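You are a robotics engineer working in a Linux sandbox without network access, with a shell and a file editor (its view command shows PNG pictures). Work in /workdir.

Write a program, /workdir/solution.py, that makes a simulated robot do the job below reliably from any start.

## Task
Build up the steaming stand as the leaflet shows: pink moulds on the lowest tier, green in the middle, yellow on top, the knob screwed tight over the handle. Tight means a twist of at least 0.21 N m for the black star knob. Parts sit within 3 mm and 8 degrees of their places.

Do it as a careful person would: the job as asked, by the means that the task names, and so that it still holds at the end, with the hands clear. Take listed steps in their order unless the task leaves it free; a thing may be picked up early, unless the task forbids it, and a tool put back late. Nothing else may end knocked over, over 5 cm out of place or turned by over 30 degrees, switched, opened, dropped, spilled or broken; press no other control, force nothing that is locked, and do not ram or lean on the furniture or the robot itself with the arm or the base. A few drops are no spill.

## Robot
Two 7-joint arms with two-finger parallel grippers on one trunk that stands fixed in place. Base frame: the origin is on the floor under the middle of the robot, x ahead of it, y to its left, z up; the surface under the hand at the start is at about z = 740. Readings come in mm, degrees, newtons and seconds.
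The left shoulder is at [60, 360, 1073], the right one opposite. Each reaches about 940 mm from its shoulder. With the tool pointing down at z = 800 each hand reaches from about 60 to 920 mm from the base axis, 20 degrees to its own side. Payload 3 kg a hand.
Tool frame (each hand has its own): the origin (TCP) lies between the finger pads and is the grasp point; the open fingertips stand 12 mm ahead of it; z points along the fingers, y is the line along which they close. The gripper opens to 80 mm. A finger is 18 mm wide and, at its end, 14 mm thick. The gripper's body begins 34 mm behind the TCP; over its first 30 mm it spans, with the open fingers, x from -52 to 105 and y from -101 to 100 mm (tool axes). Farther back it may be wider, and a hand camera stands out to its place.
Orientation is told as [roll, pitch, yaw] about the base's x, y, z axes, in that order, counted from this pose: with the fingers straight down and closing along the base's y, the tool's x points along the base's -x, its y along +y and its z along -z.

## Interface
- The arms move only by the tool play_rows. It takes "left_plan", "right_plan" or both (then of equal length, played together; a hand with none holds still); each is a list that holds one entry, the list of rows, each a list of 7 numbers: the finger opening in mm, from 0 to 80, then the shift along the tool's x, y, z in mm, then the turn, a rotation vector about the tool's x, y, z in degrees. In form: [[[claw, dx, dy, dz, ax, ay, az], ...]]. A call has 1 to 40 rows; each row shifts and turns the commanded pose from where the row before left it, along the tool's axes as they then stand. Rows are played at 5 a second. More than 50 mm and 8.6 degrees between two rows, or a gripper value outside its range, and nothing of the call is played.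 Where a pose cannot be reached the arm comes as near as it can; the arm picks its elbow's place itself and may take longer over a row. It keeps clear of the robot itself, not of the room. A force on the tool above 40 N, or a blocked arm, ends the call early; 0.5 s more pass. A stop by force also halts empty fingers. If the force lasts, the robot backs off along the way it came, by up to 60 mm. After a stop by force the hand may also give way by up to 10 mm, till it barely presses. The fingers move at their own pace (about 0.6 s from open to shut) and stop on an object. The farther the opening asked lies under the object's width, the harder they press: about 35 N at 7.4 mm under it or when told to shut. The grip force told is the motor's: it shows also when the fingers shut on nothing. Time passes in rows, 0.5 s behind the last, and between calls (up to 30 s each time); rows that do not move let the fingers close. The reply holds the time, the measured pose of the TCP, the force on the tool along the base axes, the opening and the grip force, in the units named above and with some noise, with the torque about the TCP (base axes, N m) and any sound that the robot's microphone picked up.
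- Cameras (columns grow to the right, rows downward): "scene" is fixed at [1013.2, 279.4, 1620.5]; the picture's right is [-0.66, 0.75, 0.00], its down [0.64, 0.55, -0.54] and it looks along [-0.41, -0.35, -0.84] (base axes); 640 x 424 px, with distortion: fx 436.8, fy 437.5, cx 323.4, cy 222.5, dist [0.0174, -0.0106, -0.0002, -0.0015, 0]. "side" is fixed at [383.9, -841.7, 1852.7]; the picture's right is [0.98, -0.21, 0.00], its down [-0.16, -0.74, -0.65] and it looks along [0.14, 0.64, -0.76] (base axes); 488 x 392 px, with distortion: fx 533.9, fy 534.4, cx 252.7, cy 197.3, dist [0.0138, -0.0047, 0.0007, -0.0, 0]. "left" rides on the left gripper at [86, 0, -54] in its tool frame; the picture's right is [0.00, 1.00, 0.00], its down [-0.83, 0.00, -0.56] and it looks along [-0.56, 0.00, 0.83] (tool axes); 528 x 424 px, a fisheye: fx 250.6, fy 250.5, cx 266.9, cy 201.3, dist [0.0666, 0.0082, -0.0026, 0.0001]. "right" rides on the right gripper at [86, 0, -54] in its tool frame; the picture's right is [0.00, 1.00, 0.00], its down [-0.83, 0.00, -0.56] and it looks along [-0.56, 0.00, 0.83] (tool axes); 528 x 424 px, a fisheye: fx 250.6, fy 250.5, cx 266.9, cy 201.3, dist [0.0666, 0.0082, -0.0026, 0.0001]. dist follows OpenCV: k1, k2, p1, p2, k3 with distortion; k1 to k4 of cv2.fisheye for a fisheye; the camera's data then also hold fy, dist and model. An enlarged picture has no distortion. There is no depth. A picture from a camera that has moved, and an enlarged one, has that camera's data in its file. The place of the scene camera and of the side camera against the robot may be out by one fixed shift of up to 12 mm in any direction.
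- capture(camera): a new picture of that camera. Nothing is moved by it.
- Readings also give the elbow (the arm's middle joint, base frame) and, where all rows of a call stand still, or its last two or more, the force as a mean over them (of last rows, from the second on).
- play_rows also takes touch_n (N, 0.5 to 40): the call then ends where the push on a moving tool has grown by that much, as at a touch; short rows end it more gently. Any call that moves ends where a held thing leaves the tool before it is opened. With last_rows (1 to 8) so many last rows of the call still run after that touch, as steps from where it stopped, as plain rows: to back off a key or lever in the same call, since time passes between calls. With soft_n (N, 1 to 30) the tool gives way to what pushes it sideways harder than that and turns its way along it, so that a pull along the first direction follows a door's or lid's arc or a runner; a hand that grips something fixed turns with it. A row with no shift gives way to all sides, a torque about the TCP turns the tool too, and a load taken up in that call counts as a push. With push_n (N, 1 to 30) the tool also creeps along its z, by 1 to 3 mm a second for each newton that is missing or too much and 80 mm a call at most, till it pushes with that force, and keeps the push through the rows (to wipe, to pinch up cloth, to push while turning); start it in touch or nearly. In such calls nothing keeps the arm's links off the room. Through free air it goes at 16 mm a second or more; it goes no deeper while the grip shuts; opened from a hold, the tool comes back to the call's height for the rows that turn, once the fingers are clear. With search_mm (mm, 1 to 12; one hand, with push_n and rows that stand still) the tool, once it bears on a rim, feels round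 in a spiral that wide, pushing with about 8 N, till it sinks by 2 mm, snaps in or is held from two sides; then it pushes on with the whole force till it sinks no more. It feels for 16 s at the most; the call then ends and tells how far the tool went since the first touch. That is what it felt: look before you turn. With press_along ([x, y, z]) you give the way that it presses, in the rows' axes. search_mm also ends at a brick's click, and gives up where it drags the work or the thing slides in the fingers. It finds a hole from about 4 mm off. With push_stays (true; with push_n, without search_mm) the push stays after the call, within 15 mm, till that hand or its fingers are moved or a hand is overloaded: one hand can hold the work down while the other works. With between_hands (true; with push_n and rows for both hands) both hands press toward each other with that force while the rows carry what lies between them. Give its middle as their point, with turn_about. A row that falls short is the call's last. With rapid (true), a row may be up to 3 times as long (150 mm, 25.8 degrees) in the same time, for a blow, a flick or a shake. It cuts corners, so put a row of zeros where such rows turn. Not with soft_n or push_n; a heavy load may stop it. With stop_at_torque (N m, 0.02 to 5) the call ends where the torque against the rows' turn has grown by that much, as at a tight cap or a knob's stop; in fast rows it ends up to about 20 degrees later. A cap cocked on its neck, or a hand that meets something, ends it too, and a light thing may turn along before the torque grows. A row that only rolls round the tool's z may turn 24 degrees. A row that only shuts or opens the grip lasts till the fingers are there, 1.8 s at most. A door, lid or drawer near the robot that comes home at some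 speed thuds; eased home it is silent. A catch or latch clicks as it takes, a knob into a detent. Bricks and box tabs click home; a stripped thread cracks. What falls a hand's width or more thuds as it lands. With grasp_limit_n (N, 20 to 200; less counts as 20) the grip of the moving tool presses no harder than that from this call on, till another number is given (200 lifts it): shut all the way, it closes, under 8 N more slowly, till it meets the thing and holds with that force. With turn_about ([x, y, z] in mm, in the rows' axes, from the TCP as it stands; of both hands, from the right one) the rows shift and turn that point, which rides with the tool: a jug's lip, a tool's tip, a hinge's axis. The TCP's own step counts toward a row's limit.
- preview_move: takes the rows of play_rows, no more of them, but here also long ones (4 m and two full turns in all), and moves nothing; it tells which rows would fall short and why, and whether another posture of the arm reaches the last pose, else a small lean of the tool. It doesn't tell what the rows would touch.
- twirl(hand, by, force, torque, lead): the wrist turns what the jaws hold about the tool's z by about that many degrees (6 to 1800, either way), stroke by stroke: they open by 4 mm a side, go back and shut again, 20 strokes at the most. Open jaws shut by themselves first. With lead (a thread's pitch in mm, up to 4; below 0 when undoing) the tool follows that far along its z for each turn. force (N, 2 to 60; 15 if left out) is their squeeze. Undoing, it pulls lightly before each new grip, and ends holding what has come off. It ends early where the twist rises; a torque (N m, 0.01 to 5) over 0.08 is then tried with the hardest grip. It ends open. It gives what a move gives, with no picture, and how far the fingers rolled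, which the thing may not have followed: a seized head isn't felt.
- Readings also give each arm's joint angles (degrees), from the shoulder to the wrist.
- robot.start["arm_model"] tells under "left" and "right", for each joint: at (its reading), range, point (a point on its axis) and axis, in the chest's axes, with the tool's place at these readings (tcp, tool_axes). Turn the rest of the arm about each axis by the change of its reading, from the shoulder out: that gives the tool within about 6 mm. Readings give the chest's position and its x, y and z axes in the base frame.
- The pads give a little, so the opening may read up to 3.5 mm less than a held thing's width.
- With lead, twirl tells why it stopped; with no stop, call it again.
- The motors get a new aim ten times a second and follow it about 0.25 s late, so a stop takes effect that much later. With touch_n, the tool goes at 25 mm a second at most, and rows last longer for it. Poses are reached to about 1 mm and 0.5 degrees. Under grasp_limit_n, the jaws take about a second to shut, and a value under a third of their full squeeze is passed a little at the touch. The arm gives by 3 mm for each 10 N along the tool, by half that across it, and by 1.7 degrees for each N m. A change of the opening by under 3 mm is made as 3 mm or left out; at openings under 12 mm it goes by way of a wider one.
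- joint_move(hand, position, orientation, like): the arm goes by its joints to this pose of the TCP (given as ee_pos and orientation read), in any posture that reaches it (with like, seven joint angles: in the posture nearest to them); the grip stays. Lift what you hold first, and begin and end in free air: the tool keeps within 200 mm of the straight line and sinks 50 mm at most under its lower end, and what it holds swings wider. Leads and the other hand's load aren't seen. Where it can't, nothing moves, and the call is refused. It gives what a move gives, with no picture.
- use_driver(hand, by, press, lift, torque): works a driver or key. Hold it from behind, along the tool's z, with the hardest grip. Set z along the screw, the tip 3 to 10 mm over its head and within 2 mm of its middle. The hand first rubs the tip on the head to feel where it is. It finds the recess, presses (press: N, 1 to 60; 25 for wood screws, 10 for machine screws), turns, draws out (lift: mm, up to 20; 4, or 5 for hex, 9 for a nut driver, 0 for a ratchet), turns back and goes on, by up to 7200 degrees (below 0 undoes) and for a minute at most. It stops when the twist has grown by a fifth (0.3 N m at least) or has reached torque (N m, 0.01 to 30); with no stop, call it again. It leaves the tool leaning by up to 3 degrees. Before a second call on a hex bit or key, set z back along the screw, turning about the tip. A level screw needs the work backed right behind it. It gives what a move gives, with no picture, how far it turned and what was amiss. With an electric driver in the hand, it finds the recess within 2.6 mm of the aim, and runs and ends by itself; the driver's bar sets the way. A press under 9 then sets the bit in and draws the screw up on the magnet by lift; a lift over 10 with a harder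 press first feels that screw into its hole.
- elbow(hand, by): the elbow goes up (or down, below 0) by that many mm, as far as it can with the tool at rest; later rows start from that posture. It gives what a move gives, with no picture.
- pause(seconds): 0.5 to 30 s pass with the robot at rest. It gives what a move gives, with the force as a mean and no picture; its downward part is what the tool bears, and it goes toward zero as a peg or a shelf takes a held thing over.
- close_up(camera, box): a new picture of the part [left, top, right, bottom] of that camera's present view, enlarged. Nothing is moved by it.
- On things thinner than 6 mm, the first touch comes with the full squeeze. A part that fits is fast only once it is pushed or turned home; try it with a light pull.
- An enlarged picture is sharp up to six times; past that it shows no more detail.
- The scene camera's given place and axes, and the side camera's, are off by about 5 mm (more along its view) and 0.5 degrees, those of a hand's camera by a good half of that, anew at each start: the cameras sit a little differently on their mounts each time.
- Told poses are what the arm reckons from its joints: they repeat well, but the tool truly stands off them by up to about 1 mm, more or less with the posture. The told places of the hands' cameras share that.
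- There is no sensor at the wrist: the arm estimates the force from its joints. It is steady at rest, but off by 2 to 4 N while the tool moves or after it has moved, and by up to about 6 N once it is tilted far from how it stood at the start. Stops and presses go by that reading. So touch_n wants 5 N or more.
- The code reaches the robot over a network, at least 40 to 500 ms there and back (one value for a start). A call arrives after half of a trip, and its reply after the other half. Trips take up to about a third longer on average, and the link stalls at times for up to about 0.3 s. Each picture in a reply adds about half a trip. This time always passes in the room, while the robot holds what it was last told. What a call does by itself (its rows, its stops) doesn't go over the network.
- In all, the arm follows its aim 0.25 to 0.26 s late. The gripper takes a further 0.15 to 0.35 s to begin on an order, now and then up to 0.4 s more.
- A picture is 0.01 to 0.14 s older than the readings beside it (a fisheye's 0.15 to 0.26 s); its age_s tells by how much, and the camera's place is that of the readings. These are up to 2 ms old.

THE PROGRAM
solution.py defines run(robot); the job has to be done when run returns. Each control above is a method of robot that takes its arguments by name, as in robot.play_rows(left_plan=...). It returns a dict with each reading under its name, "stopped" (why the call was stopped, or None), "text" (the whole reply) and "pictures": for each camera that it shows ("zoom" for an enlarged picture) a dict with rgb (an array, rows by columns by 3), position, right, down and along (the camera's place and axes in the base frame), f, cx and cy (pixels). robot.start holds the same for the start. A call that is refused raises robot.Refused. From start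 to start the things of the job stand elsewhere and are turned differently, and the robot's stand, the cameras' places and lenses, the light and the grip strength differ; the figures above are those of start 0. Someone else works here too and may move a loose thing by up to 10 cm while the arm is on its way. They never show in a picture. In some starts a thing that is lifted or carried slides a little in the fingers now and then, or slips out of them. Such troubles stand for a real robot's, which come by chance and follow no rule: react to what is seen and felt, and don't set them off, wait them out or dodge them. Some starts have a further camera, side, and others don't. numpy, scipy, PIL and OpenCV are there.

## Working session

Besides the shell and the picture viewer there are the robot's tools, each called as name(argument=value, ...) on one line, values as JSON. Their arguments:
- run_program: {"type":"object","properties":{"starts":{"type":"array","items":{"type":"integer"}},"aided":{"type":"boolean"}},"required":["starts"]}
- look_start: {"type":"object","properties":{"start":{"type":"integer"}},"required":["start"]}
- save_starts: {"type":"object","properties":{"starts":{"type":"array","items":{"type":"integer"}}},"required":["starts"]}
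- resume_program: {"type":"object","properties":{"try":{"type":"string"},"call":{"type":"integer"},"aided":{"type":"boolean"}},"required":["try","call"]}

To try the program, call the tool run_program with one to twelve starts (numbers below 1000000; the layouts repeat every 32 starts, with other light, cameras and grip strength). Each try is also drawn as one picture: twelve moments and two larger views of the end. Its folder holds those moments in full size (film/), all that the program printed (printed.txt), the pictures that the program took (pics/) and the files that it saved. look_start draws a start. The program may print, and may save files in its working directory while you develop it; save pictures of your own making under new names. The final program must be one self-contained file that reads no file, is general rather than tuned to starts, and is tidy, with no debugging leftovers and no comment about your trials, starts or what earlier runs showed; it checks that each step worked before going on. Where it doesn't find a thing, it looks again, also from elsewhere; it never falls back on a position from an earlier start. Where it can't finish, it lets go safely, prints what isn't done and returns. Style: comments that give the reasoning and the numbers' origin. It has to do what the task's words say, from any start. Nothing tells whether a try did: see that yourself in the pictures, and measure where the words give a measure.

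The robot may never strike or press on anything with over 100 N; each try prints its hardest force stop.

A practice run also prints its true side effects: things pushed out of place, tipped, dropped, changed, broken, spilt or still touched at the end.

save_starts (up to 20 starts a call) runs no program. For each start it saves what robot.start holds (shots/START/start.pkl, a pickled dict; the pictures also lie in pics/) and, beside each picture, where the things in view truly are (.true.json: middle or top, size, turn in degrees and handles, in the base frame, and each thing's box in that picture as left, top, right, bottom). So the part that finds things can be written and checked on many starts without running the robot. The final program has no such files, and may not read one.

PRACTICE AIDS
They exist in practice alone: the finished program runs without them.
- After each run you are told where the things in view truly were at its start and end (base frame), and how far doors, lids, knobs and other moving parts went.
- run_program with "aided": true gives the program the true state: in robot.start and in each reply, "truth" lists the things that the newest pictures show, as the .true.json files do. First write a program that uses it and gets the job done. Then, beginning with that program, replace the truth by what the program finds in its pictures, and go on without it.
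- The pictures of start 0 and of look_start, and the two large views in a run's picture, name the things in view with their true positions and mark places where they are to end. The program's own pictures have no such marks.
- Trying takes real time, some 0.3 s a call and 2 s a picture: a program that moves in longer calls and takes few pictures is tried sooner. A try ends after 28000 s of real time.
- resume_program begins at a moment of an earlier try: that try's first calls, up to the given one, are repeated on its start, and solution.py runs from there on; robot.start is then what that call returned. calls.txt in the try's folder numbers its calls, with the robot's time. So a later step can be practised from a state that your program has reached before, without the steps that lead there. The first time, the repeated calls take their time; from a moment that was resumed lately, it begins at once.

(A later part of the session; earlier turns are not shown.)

```bash
cd /workdir; cat dev/src/20_motion.py
```

```text
# ---------------------------------------------------------------------------------------------
# The hand and the arm. A pose is [x, y, z, yaw, tilt]: yaw is the bearing of the tool's x (the
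# camera's side), counted on through full turns; tilt leans the fingertips toward that bearing,
# so that the camera rises. The fingers always close along a level line.
# ---------------------------------------------------------------------------------------------
def tool_axes(pose):
    yaw, tilt = np.radians(pose[..., 3]), np.radians(pose[..., 4])
    c, s, ct, st = np.cos(yaw), np.sin(yaw), np.cos(tilt), np.sin(tilt)
    return np.stack([np.stack([c * ct, s * ct, st], -1), np.stack([s, -c, 0 * c], -1),
                     np.stack([c * st, s * st, -ct], -1)], -1)


def raised(pose, height):
    return pose + np.array([0, 0, height, 0, 0])


def hand_boxes(opening):
    """The hand as boxes in tool axes, each [lowest corner, highest corner]."""
    half = opening / 2
    boxes = [[(-20, -101, -50), (20, 101, -34)],    # face of the palm
             [(-26, -101, -112), (26, 101, -50)],   # rest of the palm
             [(-52, -20, -84), (-26, 20, -46)],     # box on its back
             [(76, -15, -88), (110, 15, -48)],      # camera
             [(26, -10, -98), (80, 10, -70)],       # its bracket
             [(-28, -92, -160), (28, 92, -112)]]    # the last link's grip
    # A finger is 14 mm thick at the pad and flares to 25 mm at the palm.
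    for width, thick, back, front in ((9, 14, -6, 12), (10, 20, -18, -6), (12, 26, -34, -18)):
        boxes.append([(-width, half, back), (width, half + thick, front)])
        boxes.append([(-width, -half - thick, back), (width, -half, front)])
    return np.array(boxes, float)


def hand_skin(opening):
    """Points on the hand's boxes, so close together that the post cannot pass between them."""
    skin = []
    for low, high in hand_boxes(opening):
        spacing = np.where(high - low > 100, 13.0, 17.0)
        ticks = [np.linspace(a, b, int(np.ceil((b - a) / s)) + 1) for a, b, s in zip(low, high, spacing)]
        grid = np.stack(np.meshgrid(*ticks), -1).reshape(-1, 3)
        skin.append(grid[((grid == low) | (grid == high)).any(1)])
    return np.vstack(skin)


class Linkage:
    """The arm's kinematics, for many postures at once."""

    def __init__(self, model, chest):
        self.home = np.array(model["at"])
        self.range = np.array(model["range"])
        self.pivots = np.array(model["point"]) + chest
        self.spins = np.array(model["axis"]) / np.linalg.norm(model["axis"], axis=1, keepdims=True)
        self.tcp = np.array(model["tcp"]) + chest
        self.inward = -np.sign(self.pivots[0, 1] * self.spins[5, 1])
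        self.axes = Rotation.from_matrix(np.array(model["tool_axes"]).T).as_matrix()

    def forward(self, joints):
        rotation, shift = np.tile(np.eye(3), (len(joints), 1, 1)), np.zeros((len(joints), 3))
        pivots, spins = [], []
        for pivot, spin, angle in zip(self.pivots, self.spins, np.radians(joints - self.home).T):
            pivots.append(rotation @ pivot + shift)
            spins.append(rotation @ spin)
            cross = np.cross(np.eye(3), spin)
            rotation = rotation @ (np.eye(3) + np.sin(angle)[:, None, None] * cross
                                   + (1 - np.cos(angle))[:, None, None] * (cross @ cross))
            shift = pivots[-1] - rotation @ pivot
        return rotation @ self.tcp + shift, rotation @ self.axes, np.stack(pivots, 1), np.stack(spins, 1)

    def step(self, joints, poses):
        """One step toward the poses with the least joint motion, which is how the arm itself moves."""
        tcp, axes, pivots, spins = self.forward(joints)
        jacobian = np.concatenate([np.cross(spins, tcp[:, None] - pivots) / 1000, spins], 2)
        twist = np.cross(axes, tool_axes(poses), axis=1).sum(2) / 2
        error = np.c_[(poses[:, :3] - tcp) / 1000, twist]
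        weights = np.linalg.solve(jacobian.transpose(0, 2, 1) @ jacobian + 1e-4 * np.eye(6), error[..., None])
        return joints + np.degrees(jacobian @ weights)[..., 0].clip(-40, 40)

    def follow(self, joints, paths):
        """The postures along each path of poses, and each path's least distance to a joint's limit."""
        joints = np.tile(joints, (len(paths), 1))
        postures, slack = [], np.full(len(paths), np.inf)
        for poses in paths.transpose(1, 0, 2):
            joints = self.step(self.step(joints, poses), poses)
            postures.append(joints)
            room = np.minimum(joints - self.range[:, 0], self.range[:, 1] - joints).min(1)
            # The elbow is straight at 27 degrees, where the arm stalls; at a wrist bend of 0 the
            # forearm would have to spin.
            slack = np.minimum.reduce([slack, room, joints[:, 3] - 35, joints[:, 5] + 3])
        missed = np.linalg.norm(self.forward(joints)[0] - paths[:, -1, :3], axis=1) > 3
        return np.stack(postures, 1), np.where(missed, -np.inf, slack)

    def balls(self, joints):
        """The wrist and the forearm as balls: middles and radii, with 10 mm to spare."""
        tcp, axes, pivots, spins = self.forward(joints)
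        elbow, wrist, across = pivots[:, 3], pivots[:, 5], spins[:, 5]
        balls = [(tcp - back * axes[:, :, 2], radius) for back, radius in ((140, 46), (175, 54), (215, 58))]
        # The forearm meets the wrist in a bow that reaches 125 mm toward the robot's middle.
        bow = ((0, 0, 60), (0, 40, 58), (0, 80, 58), (0.15, 85, 54), (0.3, 85, 54), (0.45, 55, 65),
               (0.6, 15, 75), (0.8, 0, 75), (1, 0, 80))
        balls += [(wrist + share * (elbow - wrist) + side * self.inward * across, radius)
                  for share, side, radius in bow]
        return np.stack([middle for middle, _ in balls], 1), np.array([radius for _, radius in balls], float)


def clearance(points, radii, cylinders):
    """For each set of balls, the least gap to the cylinders, taken as solid down to the table."""
    points, gap = points.astype(np.float32), np.full(len(points), np.inf)
    for x, y, radius, _, top in cylinders.astype(np.float32):
        out = np.sqrt((points[..., 0] - x) ** 2 + (points[..., 1] - y) ** 2) - radius
        up = points[..., 2] - top
        distance = np.sqrt(out.clip(0) ** 2 + up.clip(0) ** 2) + np.maximum(out, up).clip(None, 0)
        gap = np.minimum(gap, (distance - radii).min(1))
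    return gap


class Slipped(Exception):
    """The held part has left the fingers."""


class Blocked(Exception):
    """A step did not go as planned; the parts have to be looked at anew."""


class Hand:
    """One arm: where it is, how it moves, and what its camera sees."""
    MARGIN = 3.0   # least gap between the hand and a part
    SLACK = 6.0    # least distance to a joint's limit, twice the error of the predicted posture

    def __init__(self, robot, side):
        self.robot, self.side = robot, side
        self.sign = 1.0 if side == "left" else -1.0
        self.arm = Linkage(robot.start["arm_model"][side], np.array(robot.start["chest position"]))
        self.claw = 80.0
        self.held = None          # the held part, in tool axes
        self.mount = np.zeros(6)  # how the camera truly sits, against its told place
        self.bias = 0.0           # by how much the arm tells its place too high
        self.read(robot.start)
        self.home = self.pose.copy()
        self.lens = robot.start["pictures"][side]
        self.eye = self.axes.T @ (self.lens["position"] - self.pose[:3])
        self.eye_axes = self.axes.T @ np.stack([self.lens[k] for k in ("right", "down", "along")], 1)
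        # Most of the first picture's upper half is bare table.
        self.brown = np.median(chroma(self.lens["rgb"])[30:260, 90:-90], axis=(0, 1))
        self.rest = np.array([380.0, 500.0 * self.sign, 1050.0, 180.0, 0.0])

    def read(self, reply):
        self.joints = np.array(reply[f"{self.side}_joint angles"])
        self.width = reply[f"{self.side}_gripper_width"]
        self.force = np.array(reply[f"{self.side}_force"])
        turned = Rotation.from_euler("xyz", reply[f"{self.side}_orientation"], degrees=True)
        self.axes = turned.as_matrix() @ np.diag([-1.0, 1.0, -1.0])
        # The last joint tells in which full turn the yaw lies.
        about = 180 + self.arm.spins[6, 2] * (self.joints[6] - self.arm.home[6])
        yaw = np.degrees(np.arctan2(self.axes[0, 1], -self.axes[1, 1]))
        tilt = np.degrees(np.arctan2(self.axes[2, 0], -self.axes[2, 2]))
        self.pose = np.r_[reply[f"{self.side}_ee_pos"], about + wrap(yaw - about), tilt]
        self.pose[2] -= self.bias

    def play(self, rows, **options):
        """Plays the rows; returns why they were stopped, or None."""
        for first in range(0, len(rows), 40):
            plan = [[self.claw, *map(float, row)] for row in rows[first:first + 40]]
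            reply = self.robot.play_rows(**{f"{self.side}_plan": [plan]}, **options)
            self.read(reply)
            if self.held and "left the tool" in (reply["stopped"] or ""):
                raise Slipped(f"the {self.held.name} slipped out of the fingers")
            if reply["stopped"]:
                return reply["stopped"]
        return None

    def move(self, *goals, step=45.0, **options):
        """Goes straight from pose to pose, with a still row at each, so that no corner is cut."""
        poses = [self.pose]
        for goal in goals:
            change = goal - poses[-1]
            count = max(np.linalg.norm(change[:3]) / step, np.hypot(*change[3:]) / 8, 0.1)
            poses += [*np.linspace(poses[-1], goal, int(np.ceil(count)) + 1)[1:], goal]
        poses = np.array(poses)
        axes = tool_axes(poses)
        axes[0] = self.axes
        back = axes[:-1].transpose(0, 2, 1)
        shifts = (back @ np.diff(poses[:, :3], axis=0)[..., None])[..., 0]
        turns = Rotation.from_matrix(back @ axes[1:]).as_rotvec(degrees=True)
        return self.play(np.c_[shifts, turns], **options)

    def grip(self, opening):
        self.claw = float(opening)
        self.play(np.zeros((1, 6)))
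        self.play(np.zeros((1, 6)))

    def carried(self, pose=None):
        """The held part in the base frame, now or with the hand at that pose."""
        at, axes = (self.pose[:3], self.axes) if pose is None else (pose[:3], tool_axes(pose))
        return self.held.moved(at + axes @ self.held.at, axes @ self.held.axes)

    def hold(self, thing):
        self.held = thing.moved(self.axes.T @ (thing.at - self.pose[:3]), self.axes.T @ thing.axes)

    def poses_for(self, held, place, period):
        """The poses that bring a part, held so, upright to that place, in any of its turns by period."""
        tilt = np.degrees(np.arctan2(held.axes[0, 2], -held.axes[2, 2]))
        twist = held.moved(axes=tool_axes(np.array([0, 0, 0, 0, tilt])) @ held.axes).yaw
        yaws = place.yaw - twist + period * np.arange(-720 // period, 900 // period)
        yaws = yaws[np.abs(yaws - (180 - 75 * self.sign)) <= 200]  # the last joint's range, and the arm's swing
        poses = np.c_[np.zeros((len(yaws), 3)), yaws, np.full(len(yaws), tilt)]
        poses[:, :3] = place.at - tool_axes(poses) @ held.at
        return poses

    def nearest(self, poses):
        return poses[np.abs(poses[:, 3] - self.pose[3]).argmin()]

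    def gaps(self, poses, postures, skin, obstacles):
        """The least gap of hand and arm to the obstacles, for each pose."""
        points = poses[:, None, :3] + skin @ tool_axes(poses).transpose(0, 2, 1)
        balls, radii = self.arm.balls(postures)
        low, high = points.min((0, 1)), points.max((0, 1))
        beside = np.maximum(low[:2] - obstacles[:, :2], obstacles[:, :2] - high[:2]).clip(0)
        near = (np.hypot(*beside.T) < obstacles[:, 2] + 20) & (obstacles[:, 4] > low[2] - 20)
        return np.minimum.reduce([clearance(points, 0.0, obstacles[near]), clearance(balls, radii, obstacles),
                                  (balls[..., 2] - radii).min(1) - TABLE,
                                  points[:, skin[:, 2] < -20, 2].min(1) - TABLE])

    def yaws(self, step=15.0):
        """The yaws that the last joint's range allows, give or take the arm's own bearing."""
        return 180 - self.sign * np.arange(-120, 271, step)

    def rate(self, poses, opening, obstacles):
        """A mark for each pose, higher with more room around the hand and in the joints; -inf if unfit."""
        paths = np.linspace(self.home, poses, 13, axis=1)[:, 1:]
        postures, slack = self.arm.follow(self.arm.home, paths)
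        marks, fit = np.full(len(poses), -np.inf), slack > self.SLACK + 2
        if fit.any():
            gap = self.gaps(poses[fit], postures[fit, -1], hand_skin(opening), obstacles)
            marks[fit] = np.where(gap > self.MARGIN, gap.clip(None, 12) + 0.4 * slack[fit].clip(None, 25), -np.inf)
        return marks

    def route(self, goal, obstacles, below=0.0):
        """The lowest free way to the goal, as up, across and down; None if there is none.

        A low way keeps short the fall of a part that slips. The arm must also be able to go on
        to `below` under the goal.
        """
        skin = hand_skin(max(self.width, self.claw))
        if self.held:
            outline = [circle(r, z, 12, (x, y)) for x, y, r, z, _ in SOLIDS[self.held.kind]]
            skin = np.vstack([skin, self.held.points(np.vstack(outline))])
        lowest = min(self.pose[2], goal[2])
        heights = np.unique(np.r_[lowest, max(self.pose[2], goal[2]), np.arange(810, 1081, 30)].clip(lowest))
        middle = (self.pose + goal) / 2
        # A turn at the edge of the reach may need the arm to draw in on the way.
        for inward in (0.0, 0.2, 0.4):
            ways = np.tile([self.pose, middle, goal], (len(heights), 1, 1))
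            ways[:, 1, :2] += inward * (self.arm.pivots[0, :2] - middle[:2])
            ways[..., 2] = np.maximum(heights[:, None], np.c_[self.pose[2], middle[2], goal[2]])
            change = np.abs(np.diff(ways[0], axis=0))
            count = int(max(np.linalg.norm(change[:, :2], axis=1).max() / 20, change[:, 3:].max() / 10)) + 2
            across = np.concatenate([np.linspace(ways[:, k], ways[:, k + 1], count, axis=1) for k in (0, 1)], 1)
            ends = np.tile([goal, raised(goal, -below)], (len(ways), 1, 1))
            paths = np.concatenate([np.linspace(self.pose, ways[:, 0], 4, axis=1), across,
                                    np.linspace(ways[:, 2], goal, 4, axis=1), ends], 1)
            postures, slack = self.arm.follow(self.joints, paths)
            now = self.arm.follow(self.joints, self.pose[None, None])[1][0]
            for k in np.flatnonzero(slack > min(self.SLACK, now - 2)):
                gaps = self.gaps(across[k], postures[k, 4:-6], skin, obstacles)
                # On the way 15 mm are kept; near its ends no more than the ends themselves leave.
                edge = np.minimum(np.arange(len(gaps)), np.arange(len(gaps))[::-1])
                if (gaps > np.where(edge < 2, 8.0, 15.0)).all():
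                    return list(ways[k] if inward else self.straight(ways[k])) + [goal]
        return None

    @staticmethod
    def straight(way):
        return way[[0, 2]] if abs(way[1, 2] - way[[0, 2], 2].mean()) < 1 else way

    def travel(self, way):
        stopped = self.move(*[pose for pose, last in zip(way, [self.pose] + way) if np.abs(pose - last).max() > 0.05])
        if stopped:
            raise Blocked(f"the {self.side} arm was stopped on its way: {stopped}")

    def go(self, poses, marks, obstacles, below=0.0):
        """Travels to the best of the marked poses that has a free way; returns its index or None."""
        for k in np.argsort(-marks)[:8]:
            way = np.isfinite(marks[k]) and self.route(poses[k], obstacles, below)
            if way:
                self.travel(way)
                return k
        return None

    def face(self, point, distance, obstacles, yaw, tilt):
        """Brings the camera to look at the point, from about that distance and with about that yaw and tilt."""
        poses = np.array([[0, 0, 0, y, t] for t in (0, 15, 25, 35, 45) for y in self.yaws(20)], float)
        # 25 degrees off the tool's z is the middle of the view that the fingers leave free.
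        sight = np.array([-np.sin(np.radians(25)), 0, np.cos(np.radians(25))])
        poses[:, :3] = point - tool_axes(poses) @ (self.eye + distance * sight)
        marks = self.rate(poses, 80, obstacles) - 0.15 * abs(poses[:, 3] - yaw) - 0.4 * abs(poses[:, 4] - tilt)
        return self.go(poses, marks, obstacles) is not None

    def look(self, points=None):
        """A picture of the hand's camera; with points, an enlarged one of the part that holds them."""
        if points is None:
            return View(self.robot.capture(camera=self.side)["pictures"][self.side], self)
        lens = View(self.lens, self)
        lens.told = self.pose[:3] + self.axes @ self.eye, self.axes @ self.eye_axes
        pixels = lens.project(points)
        middle, half = (pixels.min(0) + pixels.max(0)) / 2, max(np.ptp(pixels, axis=0).max() / 2 + 6, 44)
        size = np.array(lens.rgb.shape[1::-1])
        low = (middle - half).clip(0, size - 40)
        box = [*map(int, low), *map(int, (middle + half).clip(low + 40, size))]
        return View(self.robot.close_up(camera=self.side, box=box)["pictures"]["zoom"], self)
```

```bash
cd /workdir; cat dev/src/30_vision.py
```

```text
# ---------------------------------------------------------------------------------------------
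# Seeing. Colour tells roughly where a part may be; its outline, laid over the picture's edges,
# tells whether it is there and exactly how it stands.
# ---------------------------------------------------------------------------------------------
# A part's outline is rows of: point, direction of the edge, outward normal of the wall at that
# edge, and when the edge shows clearly: always, with the wall turned away, or with it facing us.
ALWAYS, AWAY, FACING = 0, -1, 1


def loop(points, shows, hollow=False):
    """The outline rows of a closed level curve that runs counter-clockwise."""
    along = np.roll(points, -1, 0) - np.roll(points, 1, 0)
    along /= np.linalg.norm(along, axis=1, keepdims=True)
    return np.c_[points, along, np.cross(along, [0, 0, -1 if hollow else 1]), np.full(len(points), shows)]


def line(start, end, count, outward=(0, 0, 0), shows=ALWAYS):
    along = np.subtract(end, start) / np.linalg.norm(np.subtract(end, start))
    return np.c_[np.linspace(start, end, count), np.tile([*along, *outward, shows], (count, 1))]


def around(rows, count):
    """The rows, repeated evenly round the part's axis."""
    spins = [turn(z=360 * k / count).T for k in range(count)]
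    return np.vstack([np.c_[rows[:, :3] @ s, rows[:, 3:6] @ s, rows[:, 6:9] @ s, rows[:, 9]] for s in spins])


def square(width, z, count):
    return around(line((width / 2, -0.38 * width, z), (width / 2, 0.38 * width, z), count), 4)


def star(radius, z):
    """The knob's lobed outline, with a lobe along x; the valleys lie 8.5 % deeper."""
    points = circle(radius, z, 64)
    points[:, :2] *= 0.9575 + 0.0425 * np.cos(np.arange(64) * 2 * np.pi * KNOB_LOBES / 64)[:, None]
    return points


def outlines():
    # A ring is so thin that its upper and lower edges blur together where its wall is in sight.
    ring = np.vstack([loop(circle(RING_OUT, RING_H, 48, RINGS[0]), AWAY),
                      loop(circle(RING_IN, RING_H, 48, RINGS[0]), AWAY, hollow=True)])
    side = [line((16, y, HANDLE_H - 1), (52, y, HANDLE_H - 1), 12, (0, np.sign(y), 0))
            for y in (-HANDLE_W / 2, HANDLE_W / 2)]
    end = line((HANDLE_L / 2, -6, HANDLE_H - 1), (HANDLE_L / 2, 6, HANDLE_H - 1), 8, (1, 0, 0))
    return {
        "mould": np.vstack([loop(circle(MOULD_R, MOULD_H, 72), ALWAYS),
                            loop(circle(MOULD_R - MOULD_RIM, MOULD_H, 36), FACING, hollow=True),
                            loop(circle(MOULD_R, MOULD_FOOT, 48), FACING)]),
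        "tier": np.vstack([around(ring[np.hypot(*ring[:, :2].T) > 27], 4), square(HOLE, HUB_H, 6),
                           loop(circle(HUB_R, HUB_H - 1, 24), AWAY)]),
        "post": np.vstack([loop(circle(STUD_R - 0.9, STUD_TOP, 32), ALWAYS), square(POST, POST_TOP, 8),
                           loop(circle(STUD_R, STUD_TOP - 1, 32), AWAY)]),
        "handle": np.vstack([around(np.vstack([*side, end]), 2), square(HOLE, HANDLE_H, 6),
                             loop(circle(HANDLE_R, HANDLE_H, 24), AWAY)]),
        "knob": np.vstack([loop(star(KNOB_R - 1.2, KNOB_H), ALWAYS), loop(star(KNOB_R, KNOB_H - 1.5), AWAY),
                           loop(circle(KNOB_BORE, KNOB_H, 24), ALWAYS, hollow=True)]),
    }


OUTLINES = outlines()


def chroma(rgb):
    """Red against green, and yellow against blue: logarithms of ratios, which shadows leave alone."""
    tone = np.log(cv2.GaussianBlur(rgb.astype(np.float32), (0, 0), 0.8) + 6)
    return np.dstack([tone[..., 0] - tone[..., 1], tone[..., :2].mean(2) - tone[..., 2]])


def sample(image, pixels):
    pixels = pixels.astype(np.float32)
    return cv2.remap(image, pixels[..., 0], pixels[..., 1], cv2.INTER_LINEAR, borderMode=cv2.BORDER_REPLICATE)


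def level_grid(low, high, z, step):
    x, y = np.meshgrid(*[np.arange(a, b + 1e-6, step) for a, b in zip(low, high)], indexing="ij")
    return np.dstack([x, y, np.full_like(x, z)])


class View:
    """A picture of a hand's camera, with the hand as it stood."""
    # Each material's bearing in the plane of chroma(), seen from the table's brown: middle and
    # half width. The steel parts and the black knob are both grey.
    HUES = {"pink": (-35, 32), "green": (172, 24), "yellow": (96, 24), "grey": (235, 24), "wood": (22, 38)}

    def __init__(self, picture, hand):
        self.picture, self.hand, self.rgb = picture, hand, picture["rgb"]
        self.told = (picture["position"] - np.array([0, 0, hand.bias]),
                     np.stack([picture[k] for k in ("right", "down", "along")], 1))
        self.tool = hand.pose[:3].copy(), hand.axes.copy(), hand.width
        self.tone = np.log(cv2.GaussianBlur(self.rgb.astype(np.float32), (0, 0), 1.0) + 12)
        self.slopes = np.gradient(self.tone, axis=(1, 0))

    def camera(self, mount=None):
        mount = self.hand.mount if mount is None else mount
        return self.told[0] + self.told[1] @ mount[:3], self.told[1] @ turn(*mount[3:])

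    @property
    def eye(self):
        return self.camera()[0]

    def project(self, points, mount=None):
        eye, axes = self.camera(mount)
        local = (points - eye) @ axes
        picture, off = self.picture, np.hypot(local[..., 0], local[..., 1]) + 1e-9
        if picture.get("model") == "fisheye":
            angle = np.arctan2(off, local[..., 2])
            scale = angle * np.polyval([*picture["dist"][::-1], 1], angle ** 2) / off
        else:
            scale = 1 / local[..., 2].clip(1e-3)
        focal = picture["f"], picture.get("fy", picture["f"])
        return local[..., :2] * scale[..., None] * focal + (picture["cx"], picture["cy"])

    def shows(self, points, things=()):
        """Which points lie in the picture, hidden neither by the hand nor by the things."""
        eye, axes = self.camera()
        pixels, rays = self.project(points), eye - points
        length = np.linalg.norm(rays, axis=-1)
        seen = (pixels > 4).all(-1) & (pixels < np.array(self.rgb.shape[1::-1]) - 5).all(-1)
        seen &= -rays @ axes[:, 2] > 0.52 * length  # the fisheye's circle ends 60 degrees out
        at, tool, width = self.tool
        start, inverse = (points - at) @ tool, 1 / (rays @ tool + 1e-9)
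        for low, high in hand_boxes(width)[[0, *range(-6, 0)]]:
            enter, leave = (low - start) * inverse, (high - start) * inverse
            seen &= np.minimum(enter, leave).max(-1).clip(0.02) > np.maximum(enter, leave).min(-1)
        for x, y, radius, bottom, top in (row for thing in things for row in thing.cylinders()):
            if top - bottom > FOOT_H + 1:  # rings and the foot hide next to nothing
                first, last = ((bottom - points[..., 2]) / rays[..., 2]).clip(0), (top - points[..., 2]) / rays[..., 2]
                off, level = points[..., :2] - (x, y), rays[..., :2]
                nearest = (-(off * level).sum(-1) / ((level ** 2).sum(-1) + 1e-9)).clip(first, np.maximum(first, last))
                through = np.linalg.norm(off + nearest[..., None] * level, axis=-1) < radius - 0.3
                seen &= ~(through & ((last - first) * rays[..., 2] > 2))
        return seen

    def cover(self, material):
        """How surely each pixel shows that material, 0 to 1; with None, anything but the table."""
        tint = chroma(self.rgb) - self.hand.brown
        strength = ((np.hypot(tint[..., 0], tint[..., 1]) - 0.07) / 0.07).clip(0, 1)
        if material is None:
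            return strength
        middle, half = self.HUES[material]
        off = np.abs(wrap(np.degrees(np.arctan2(tint[..., 1], tint[..., 0])) - middle))
        return (strength * ((half - off) / 8 + 0.5).clip(0, 1)).astype(np.float32)

    def outline(self, things, others=None):
        """The things' edges that show from here: points and directions. With others, hidden ones are left out."""
        rows = [np.c_[t.points(o[:, :3]), o[:, 3:6] @ t.axes.T, o[:, 6:9] @ t.axes.T, o[:, 9]]
                for t in things for o in [OUTLINES[t.kind]]]
        rows = np.vstack(rows)
        rays = self.eye - rows[:, :3]
        facing = (rays * rows[:, 6:9]).sum(1) / np.linalg.norm(rays, axis=1)
        rows = rows[np.where(rows[:, 9] == AWAY, facing < 0.04, (rows[:, 9] == ALWAYS) | (facing > 0.15))]
        if others is not None:
            rows = rows[self.shows(rows[:, :3], [*things, *others])]
        return rows[:, :3], rows[:, 3:6]

    def edges(self, points, along, reach):
        """Searches across the outline for edges that run like it, up to reach pixels away.

        Returns the points' pixels and normals, and for steps along each normal the offset and
        the weight of an edge (0 where there is none).
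        """
        pixels = self.project(points)
        run = self.project(points + 0.05 * along) - pixels
        normals = run[:, ::-1] * (1, -1) / np.linalg.norm(run, axis=1, keepdims=True)
        steps = np.arange(-2 * int(reach) - 3, 2 * int(reach) + 4) / 2
        dx, dy = (sample(slope, pixels[:, None] + normals[:, None] * steps[:, None]) for slope in self.slopes)
        nx, ny = normals[:, 0, None, None], normals[:, 1, None, None]
        across, askew = np.linalg.norm(dx * nx + dy * ny, axis=2), np.linalg.norm(dx * ny - dy * nx, axis=2)
        across = cv2.GaussianBlur(across, (5, 1), 1.0)
        before, here, after = across[:, :-2], across[:, 1:-1], across[:, 2:]
        # 0.012 per pixel is about what the pictures' grain reaches.
        peak = (here > before) & (here >= after) & (here > 0.012) & (here > 1.7 * askew[:, 1:-1])
        offsets = steps[1:-1] + 0.25 * (after - before) / np.where(peak, 2 * here - before - after, np.inf)
        return pixels, normals, offsets, peak * here / (here + 0.03)


def shifted(things, pivot, shift, spin):
    return [t.moved(pivot + shift + spin @ (t.at - pivot), spin @ t.axes) for t in things]


def sweep(view, things, reach, turns):
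    """Slides and turns the things, as one, over the table; returns them where their outline fits best."""
    step, middle = 1.25, things[0].at
    points, _ = view.outline(things)
    z = np.median(points[:, 2])

    def flat(points):
        return (view.eye + (points - view.eye) * ((z - view.eye[2]) / (points[:, 2:] - view.eye[2])))[:, :2]

    size = int(np.linalg.norm(flat(points) - middle[:2], axis=1).max() / step) + 8
    slide = int(reach / step)
    half = (size + slide) * step
    tone = sample(view.tone, view.project(level_grid(middle[:2] - half, middle[:2] + half, z, step)))
    dx, dy = np.gradient(tone, axis=(0, 1))
    # Doubled angles make an edge count the same whichever side is the brighter.
    field = np.dstack([(dx * dx - dy * dy).sum(2), (2 * dx * dy).sum(2)])
    field = cv2.GaussianBlur(field / ((dx * dx + dy * dy).sum(2, keepdims=True) + 0.04 ** 2), (0, 0), 0.8)
    best = (-np.inf, things)
    for angle in turns:
        turned = shifted(things, middle, 0, turn(z=angle))
        points, along = view.outline(turned)
        run = flat(points + along) - flat(points)
        double = 2 * np.arctan2(run[:, 1], run[:, 0])
        cells = np.round((flat(points) - middle[:2]) / step).astype(int).clip(-size, size) + size
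        pattern = np.zeros((2 * size + 1, 2 * size + 1, 2), np.float32)
        np.add.at(pattern, tuple(cells.T), -np.c_[np.cos(double), np.sin(double)] / len(points))
        scores = cv2.matchTemplate(field, pattern, cv2.TM_CCORR)
        if scores.max() > best[0]:
            cell = np.array(np.unravel_index(scores.argmax(), scores.shape))
            best = (scores.max(), shifted(turned, middle, np.r_[(cell - slide) * step, 0], np.eye(3)))
    return best[1]


@dataclass
class Fit:
    """Where the things are, which share of their outline has an edge under it, and how much of it is in sight."""
    things: list
    match: float = 0.0
    sight: float = 0.0
    pairs: tuple = ()  # the matched points in the first thing's axes, their pixels and their normals

    @property
    def thing(self):
        return self.things[0]


def fit(view, things, spread, others=(), bearing=0.0):
    """Moves the things, as one, onto the picture's edges.

    spread tells how far off they may be: along x, y, z and about x, y, z, with x at that bearing.
    """
    spread, basis, moved = np.array(spread, float) + 1e-3, turn(z=bearing), np.zeros(6)
    trials = np.random.default_rng(0).uniform(-1, 1, (2500, 6))
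    trials[0] = 0
    # First a search among many trial poses, which neighbouring edges cannot lead astray; then
    # least squares on the nearest edges.
    for share in (1, 0.5, 0.25, 0.12, 0, 0, 0):
        points, along = view.outline(things, others)
        if len(points) < 12:
            return Fit(things)
        pivot = things[0].points(OUTLINES[things[0].kind][:, :3].mean(0))
        ways = [np.tile(axis, (len(points), 1)) for axis in basis.T]
        ways += [np.radians(np.cross(axis, points - pivot)) for axis in basis.T]
        flow = np.stack([view.project(points + 0.1 * way) - view.project(points) for way in ways], -1) * 10 * spread
        reach = min(share * np.abs(flow).sum(2).max() / 1.5, 120) + 3
        pixels, normals, offsets, weights = view.edges(points, along, reach)
        local = (points - things[0].at) @ things[0].axes
        gain = (flow * normals[..., None]).sum(1)
        if share:
            moves = share * gain @ trials.T
            blur = max(0.22 * moves.std(), 0.8) * 2
            ramp = np.arange(-int(2 * blur), int(2 * blur) + 1)
            padded = np.pad(weights, ((0, 0), (ramp[-1], ramp[-1])))
            near = np.max([padded[:, k:k + weights.shape[1]] * np.exp(-0.5 * (r / blur) ** 2)
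                           for k, r in enumerate(ramp)], 0)
            cells = np.round(2 * moves + weights.shape[1] // 2).astype(int).clip(0, weights.shape[1] - 1)
            scores = np.take_along_axis(near, cells, 1).mean(0) - 0.01 * ((moved + share * trials) ** 2).sum(1)
            change = share * trials[scores.argmax()]
        else:
            nearest = (weights / (1 + offsets ** 2)).argmax(1)[:, None]
            offset, weight = (np.take_along_axis(a, nearest, 1)[:, 0] for a in (offsets, weights))
            trust = weight / (1 + offset ** 2)
            change = np.linalg.solve(gain.T @ (trust[:, None] * gain) + 4 * np.eye(6),
                                     gain.T @ (trust * offset) - 4 * moved)
        moved += change
        change *= spread
        things = shifted(things, pivot, basis @ change[:3], turn(*basis @ change[3:]))
    # An edge counts if it lies within a pixel or, in enlarged pictures, within the 0.3 mm that the sizes are good to.
    pixel = np.linalg.norm(pivot - view.eye) / view.picture["f"]
    hit = (weight > 0) & (np.abs(offset) < max(1.0, 0.3 / pixel))
    return Fit(things, hit.mean(), len(points) / len(view.outline(things)[0]),
               (local[hit], (pixels + offset[:, None] * normals)[hit], normals[hit]))


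def solve_mount(sightings, height):
    """How a camera truly sits on its hand, from views of one tier at a known height.

    Returns the mount, how much too high the arm tells its own place, and the largest
    disagreement that is left between the views.
    """
    first = sightings[0][1].thing

    def misses(x):
        mount, slips = x[:6], x[10:].reshape(-1, 3)
        # The mount is off by some 4 mm and 0.3 degrees, each told pose by a quarter of a millimetre.
        rows = [mount / (4, 4, 6, 0.3, 0.3, 0.3), [(x[8] - height) / 1.5], slips.ravel() / 0.25]
        for (view, found), slip in zip(sightings, slips):
            local, pixels, normals = found.pairs
            yaw = x[9] + 90 * np.round((found.thing.yaw - x[9]) / 90)
            points = x[6:9] + slip + local @ turn(z=yaw).T
            rows.append(((view.project(points, mount) - pixels) * normals).sum(1) / 2)
        return np.concatenate(rows)

    x = least_squares(misses, np.r_[np.zeros(6), first.at, first.yaw, np.zeros(3 * len(sightings))]).x
    return x[:6], x[8] - height, np.abs(x[10:]).max()


# How each part is searched for: its material, the height and radius of its patch of colour, how
# much of that patch it fills at least, how far it may lie from the patch's middle, and its turns.
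LOOKS = {
    "mould": (None, 20, 24, 0.55, 12, [0]),
    "tier": ("grey", 3, 76, 0.16, 36, range(0, 90, 4)),
    "handle": ("wood", 12, 48, 0.08, 30, range(0, 180, 5)),
    "knob": ("grey", 18, 13, 0.45, 10, range(0, 45, 9)),
}
# The least share of a part's outline that must match. The true part gives 0.7 or more.
SURE = {"mould": 0.45, "tier": 0.58, "handle": 0.55, "knob": 0.55, "post": 0.5}


def patches(view, material, z, radius, fill, known, count):
    """The middles of the best patches of that material on bare table, outside the known things."""
    step = 3.0
    grid = level_grid(view.eye[:2] - 390, view.eye[:2] + 390, z, step)
    rays = view.eye - grid
    # Seen more than 55 degrees from above, parts hide each other and their outlines flatten.
    free = view.shows(grid, known) & (np.hypot(rays[..., 0], rays[..., 1]) < 1.43 * rays[..., 2])
    cover = sample(view.cover(material), view.project(grid)) * free

    def total(image, reach):
        ticks = np.arange(-int(reach / step), int(reach / step) + 1) * step
        disc = (np.hypot(*np.meshgrid(ticks, ticks)) <= reach).astype(np.float32)
        return cv2.filter2D(image.astype(np.float32), -1, disc, borderType=cv2.BORDER_CONSTANT), disc.sum()

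    inside, area = total(cover, radius)
    (near, near_area), (far, far_area) = total(cover, radius + 14), total(cover, radius + 26)
    score, middles = inside / area - 0.7 * (far - near) / (far_area - near_area), []
    while len(middles) < count and score.max() > fill:
        middles.append(grid[np.unravel_index(score.argmax(), score.shape)])
        score[np.linalg.norm(grid - middles[-1], axis=2) < 1.3 * radius + 10] = -1
    return middles


def tinted(view, thing, others=()):
    """The share of the thing's top that shows its own colour."""
    rim, _ = view.outline([thing], others)
    if thing.kind == "tier":
        top = thing.points(np.vstack([circle((RING_IN + RING_OUT) / 2, RING_H, 12, ring) for ring in RINGS]))
    else:
        middle = thing.points([0, 0, OUTLINES[thing.kind][0, 2]])
        top = middle + 0.7 * (rim - middle)
    top = top[view.shows(top, others)]
    cover = view.cover(thing.colour or LOOKS[thing.kind][0])
    return sample(cover, view.project(top)[None]).mean() if len(top) else 0.0


def find_near(view, guess, reach, others=()):
    """The part as it lies within reach of the guess, or None."""
    turns = LOOKS[guess.kind][-1]
    found = fit(view, sweep(view, [guess], reach, turns), (3, 3, 0, 0, 0, 5 * (len(turns) > 1)), others)
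    sure = found.sight > 0.45 and found.match > SURE[guess.kind] and tinted(view, found.thing, others) > 0.4
    return found.thing if sure else None


def spot(view, kind, colour, count, known):
    """Up to count parts of that kind and colour that lie upright on the table and are not yet known."""
    material, height, radius, fill, reach, _ = LOOKS[kind]
    found = []
    for middle in patches(view, colour or material, TABLE + height, radius, fill, known, count + 3):
        guess, closer = Thing(kind, np.r_[middle[:2], TABLE], colour=colour), view
        if len(found) == count or overlaps(guess, known + found):
            continue
        if kind in ("handle", "knob"):  # other things look much like these unless they are enlarged
            closer = view.hand.look(circle(radius + reach, middle[2], 12, middle))
        thing = find_near(closer, guess, reach, known)
        if thing and not overlaps(thing, known + found):
            found.append(thing)
    return found


def overlaps(thing, others):
    """Whether the thing's middle lies within one of the others."""
    return any((np.hypot(*(c[:, :2] - thing.at[:2]).T) < c[:, 2]).any() for c in map(Thing.cylinders, others))
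```

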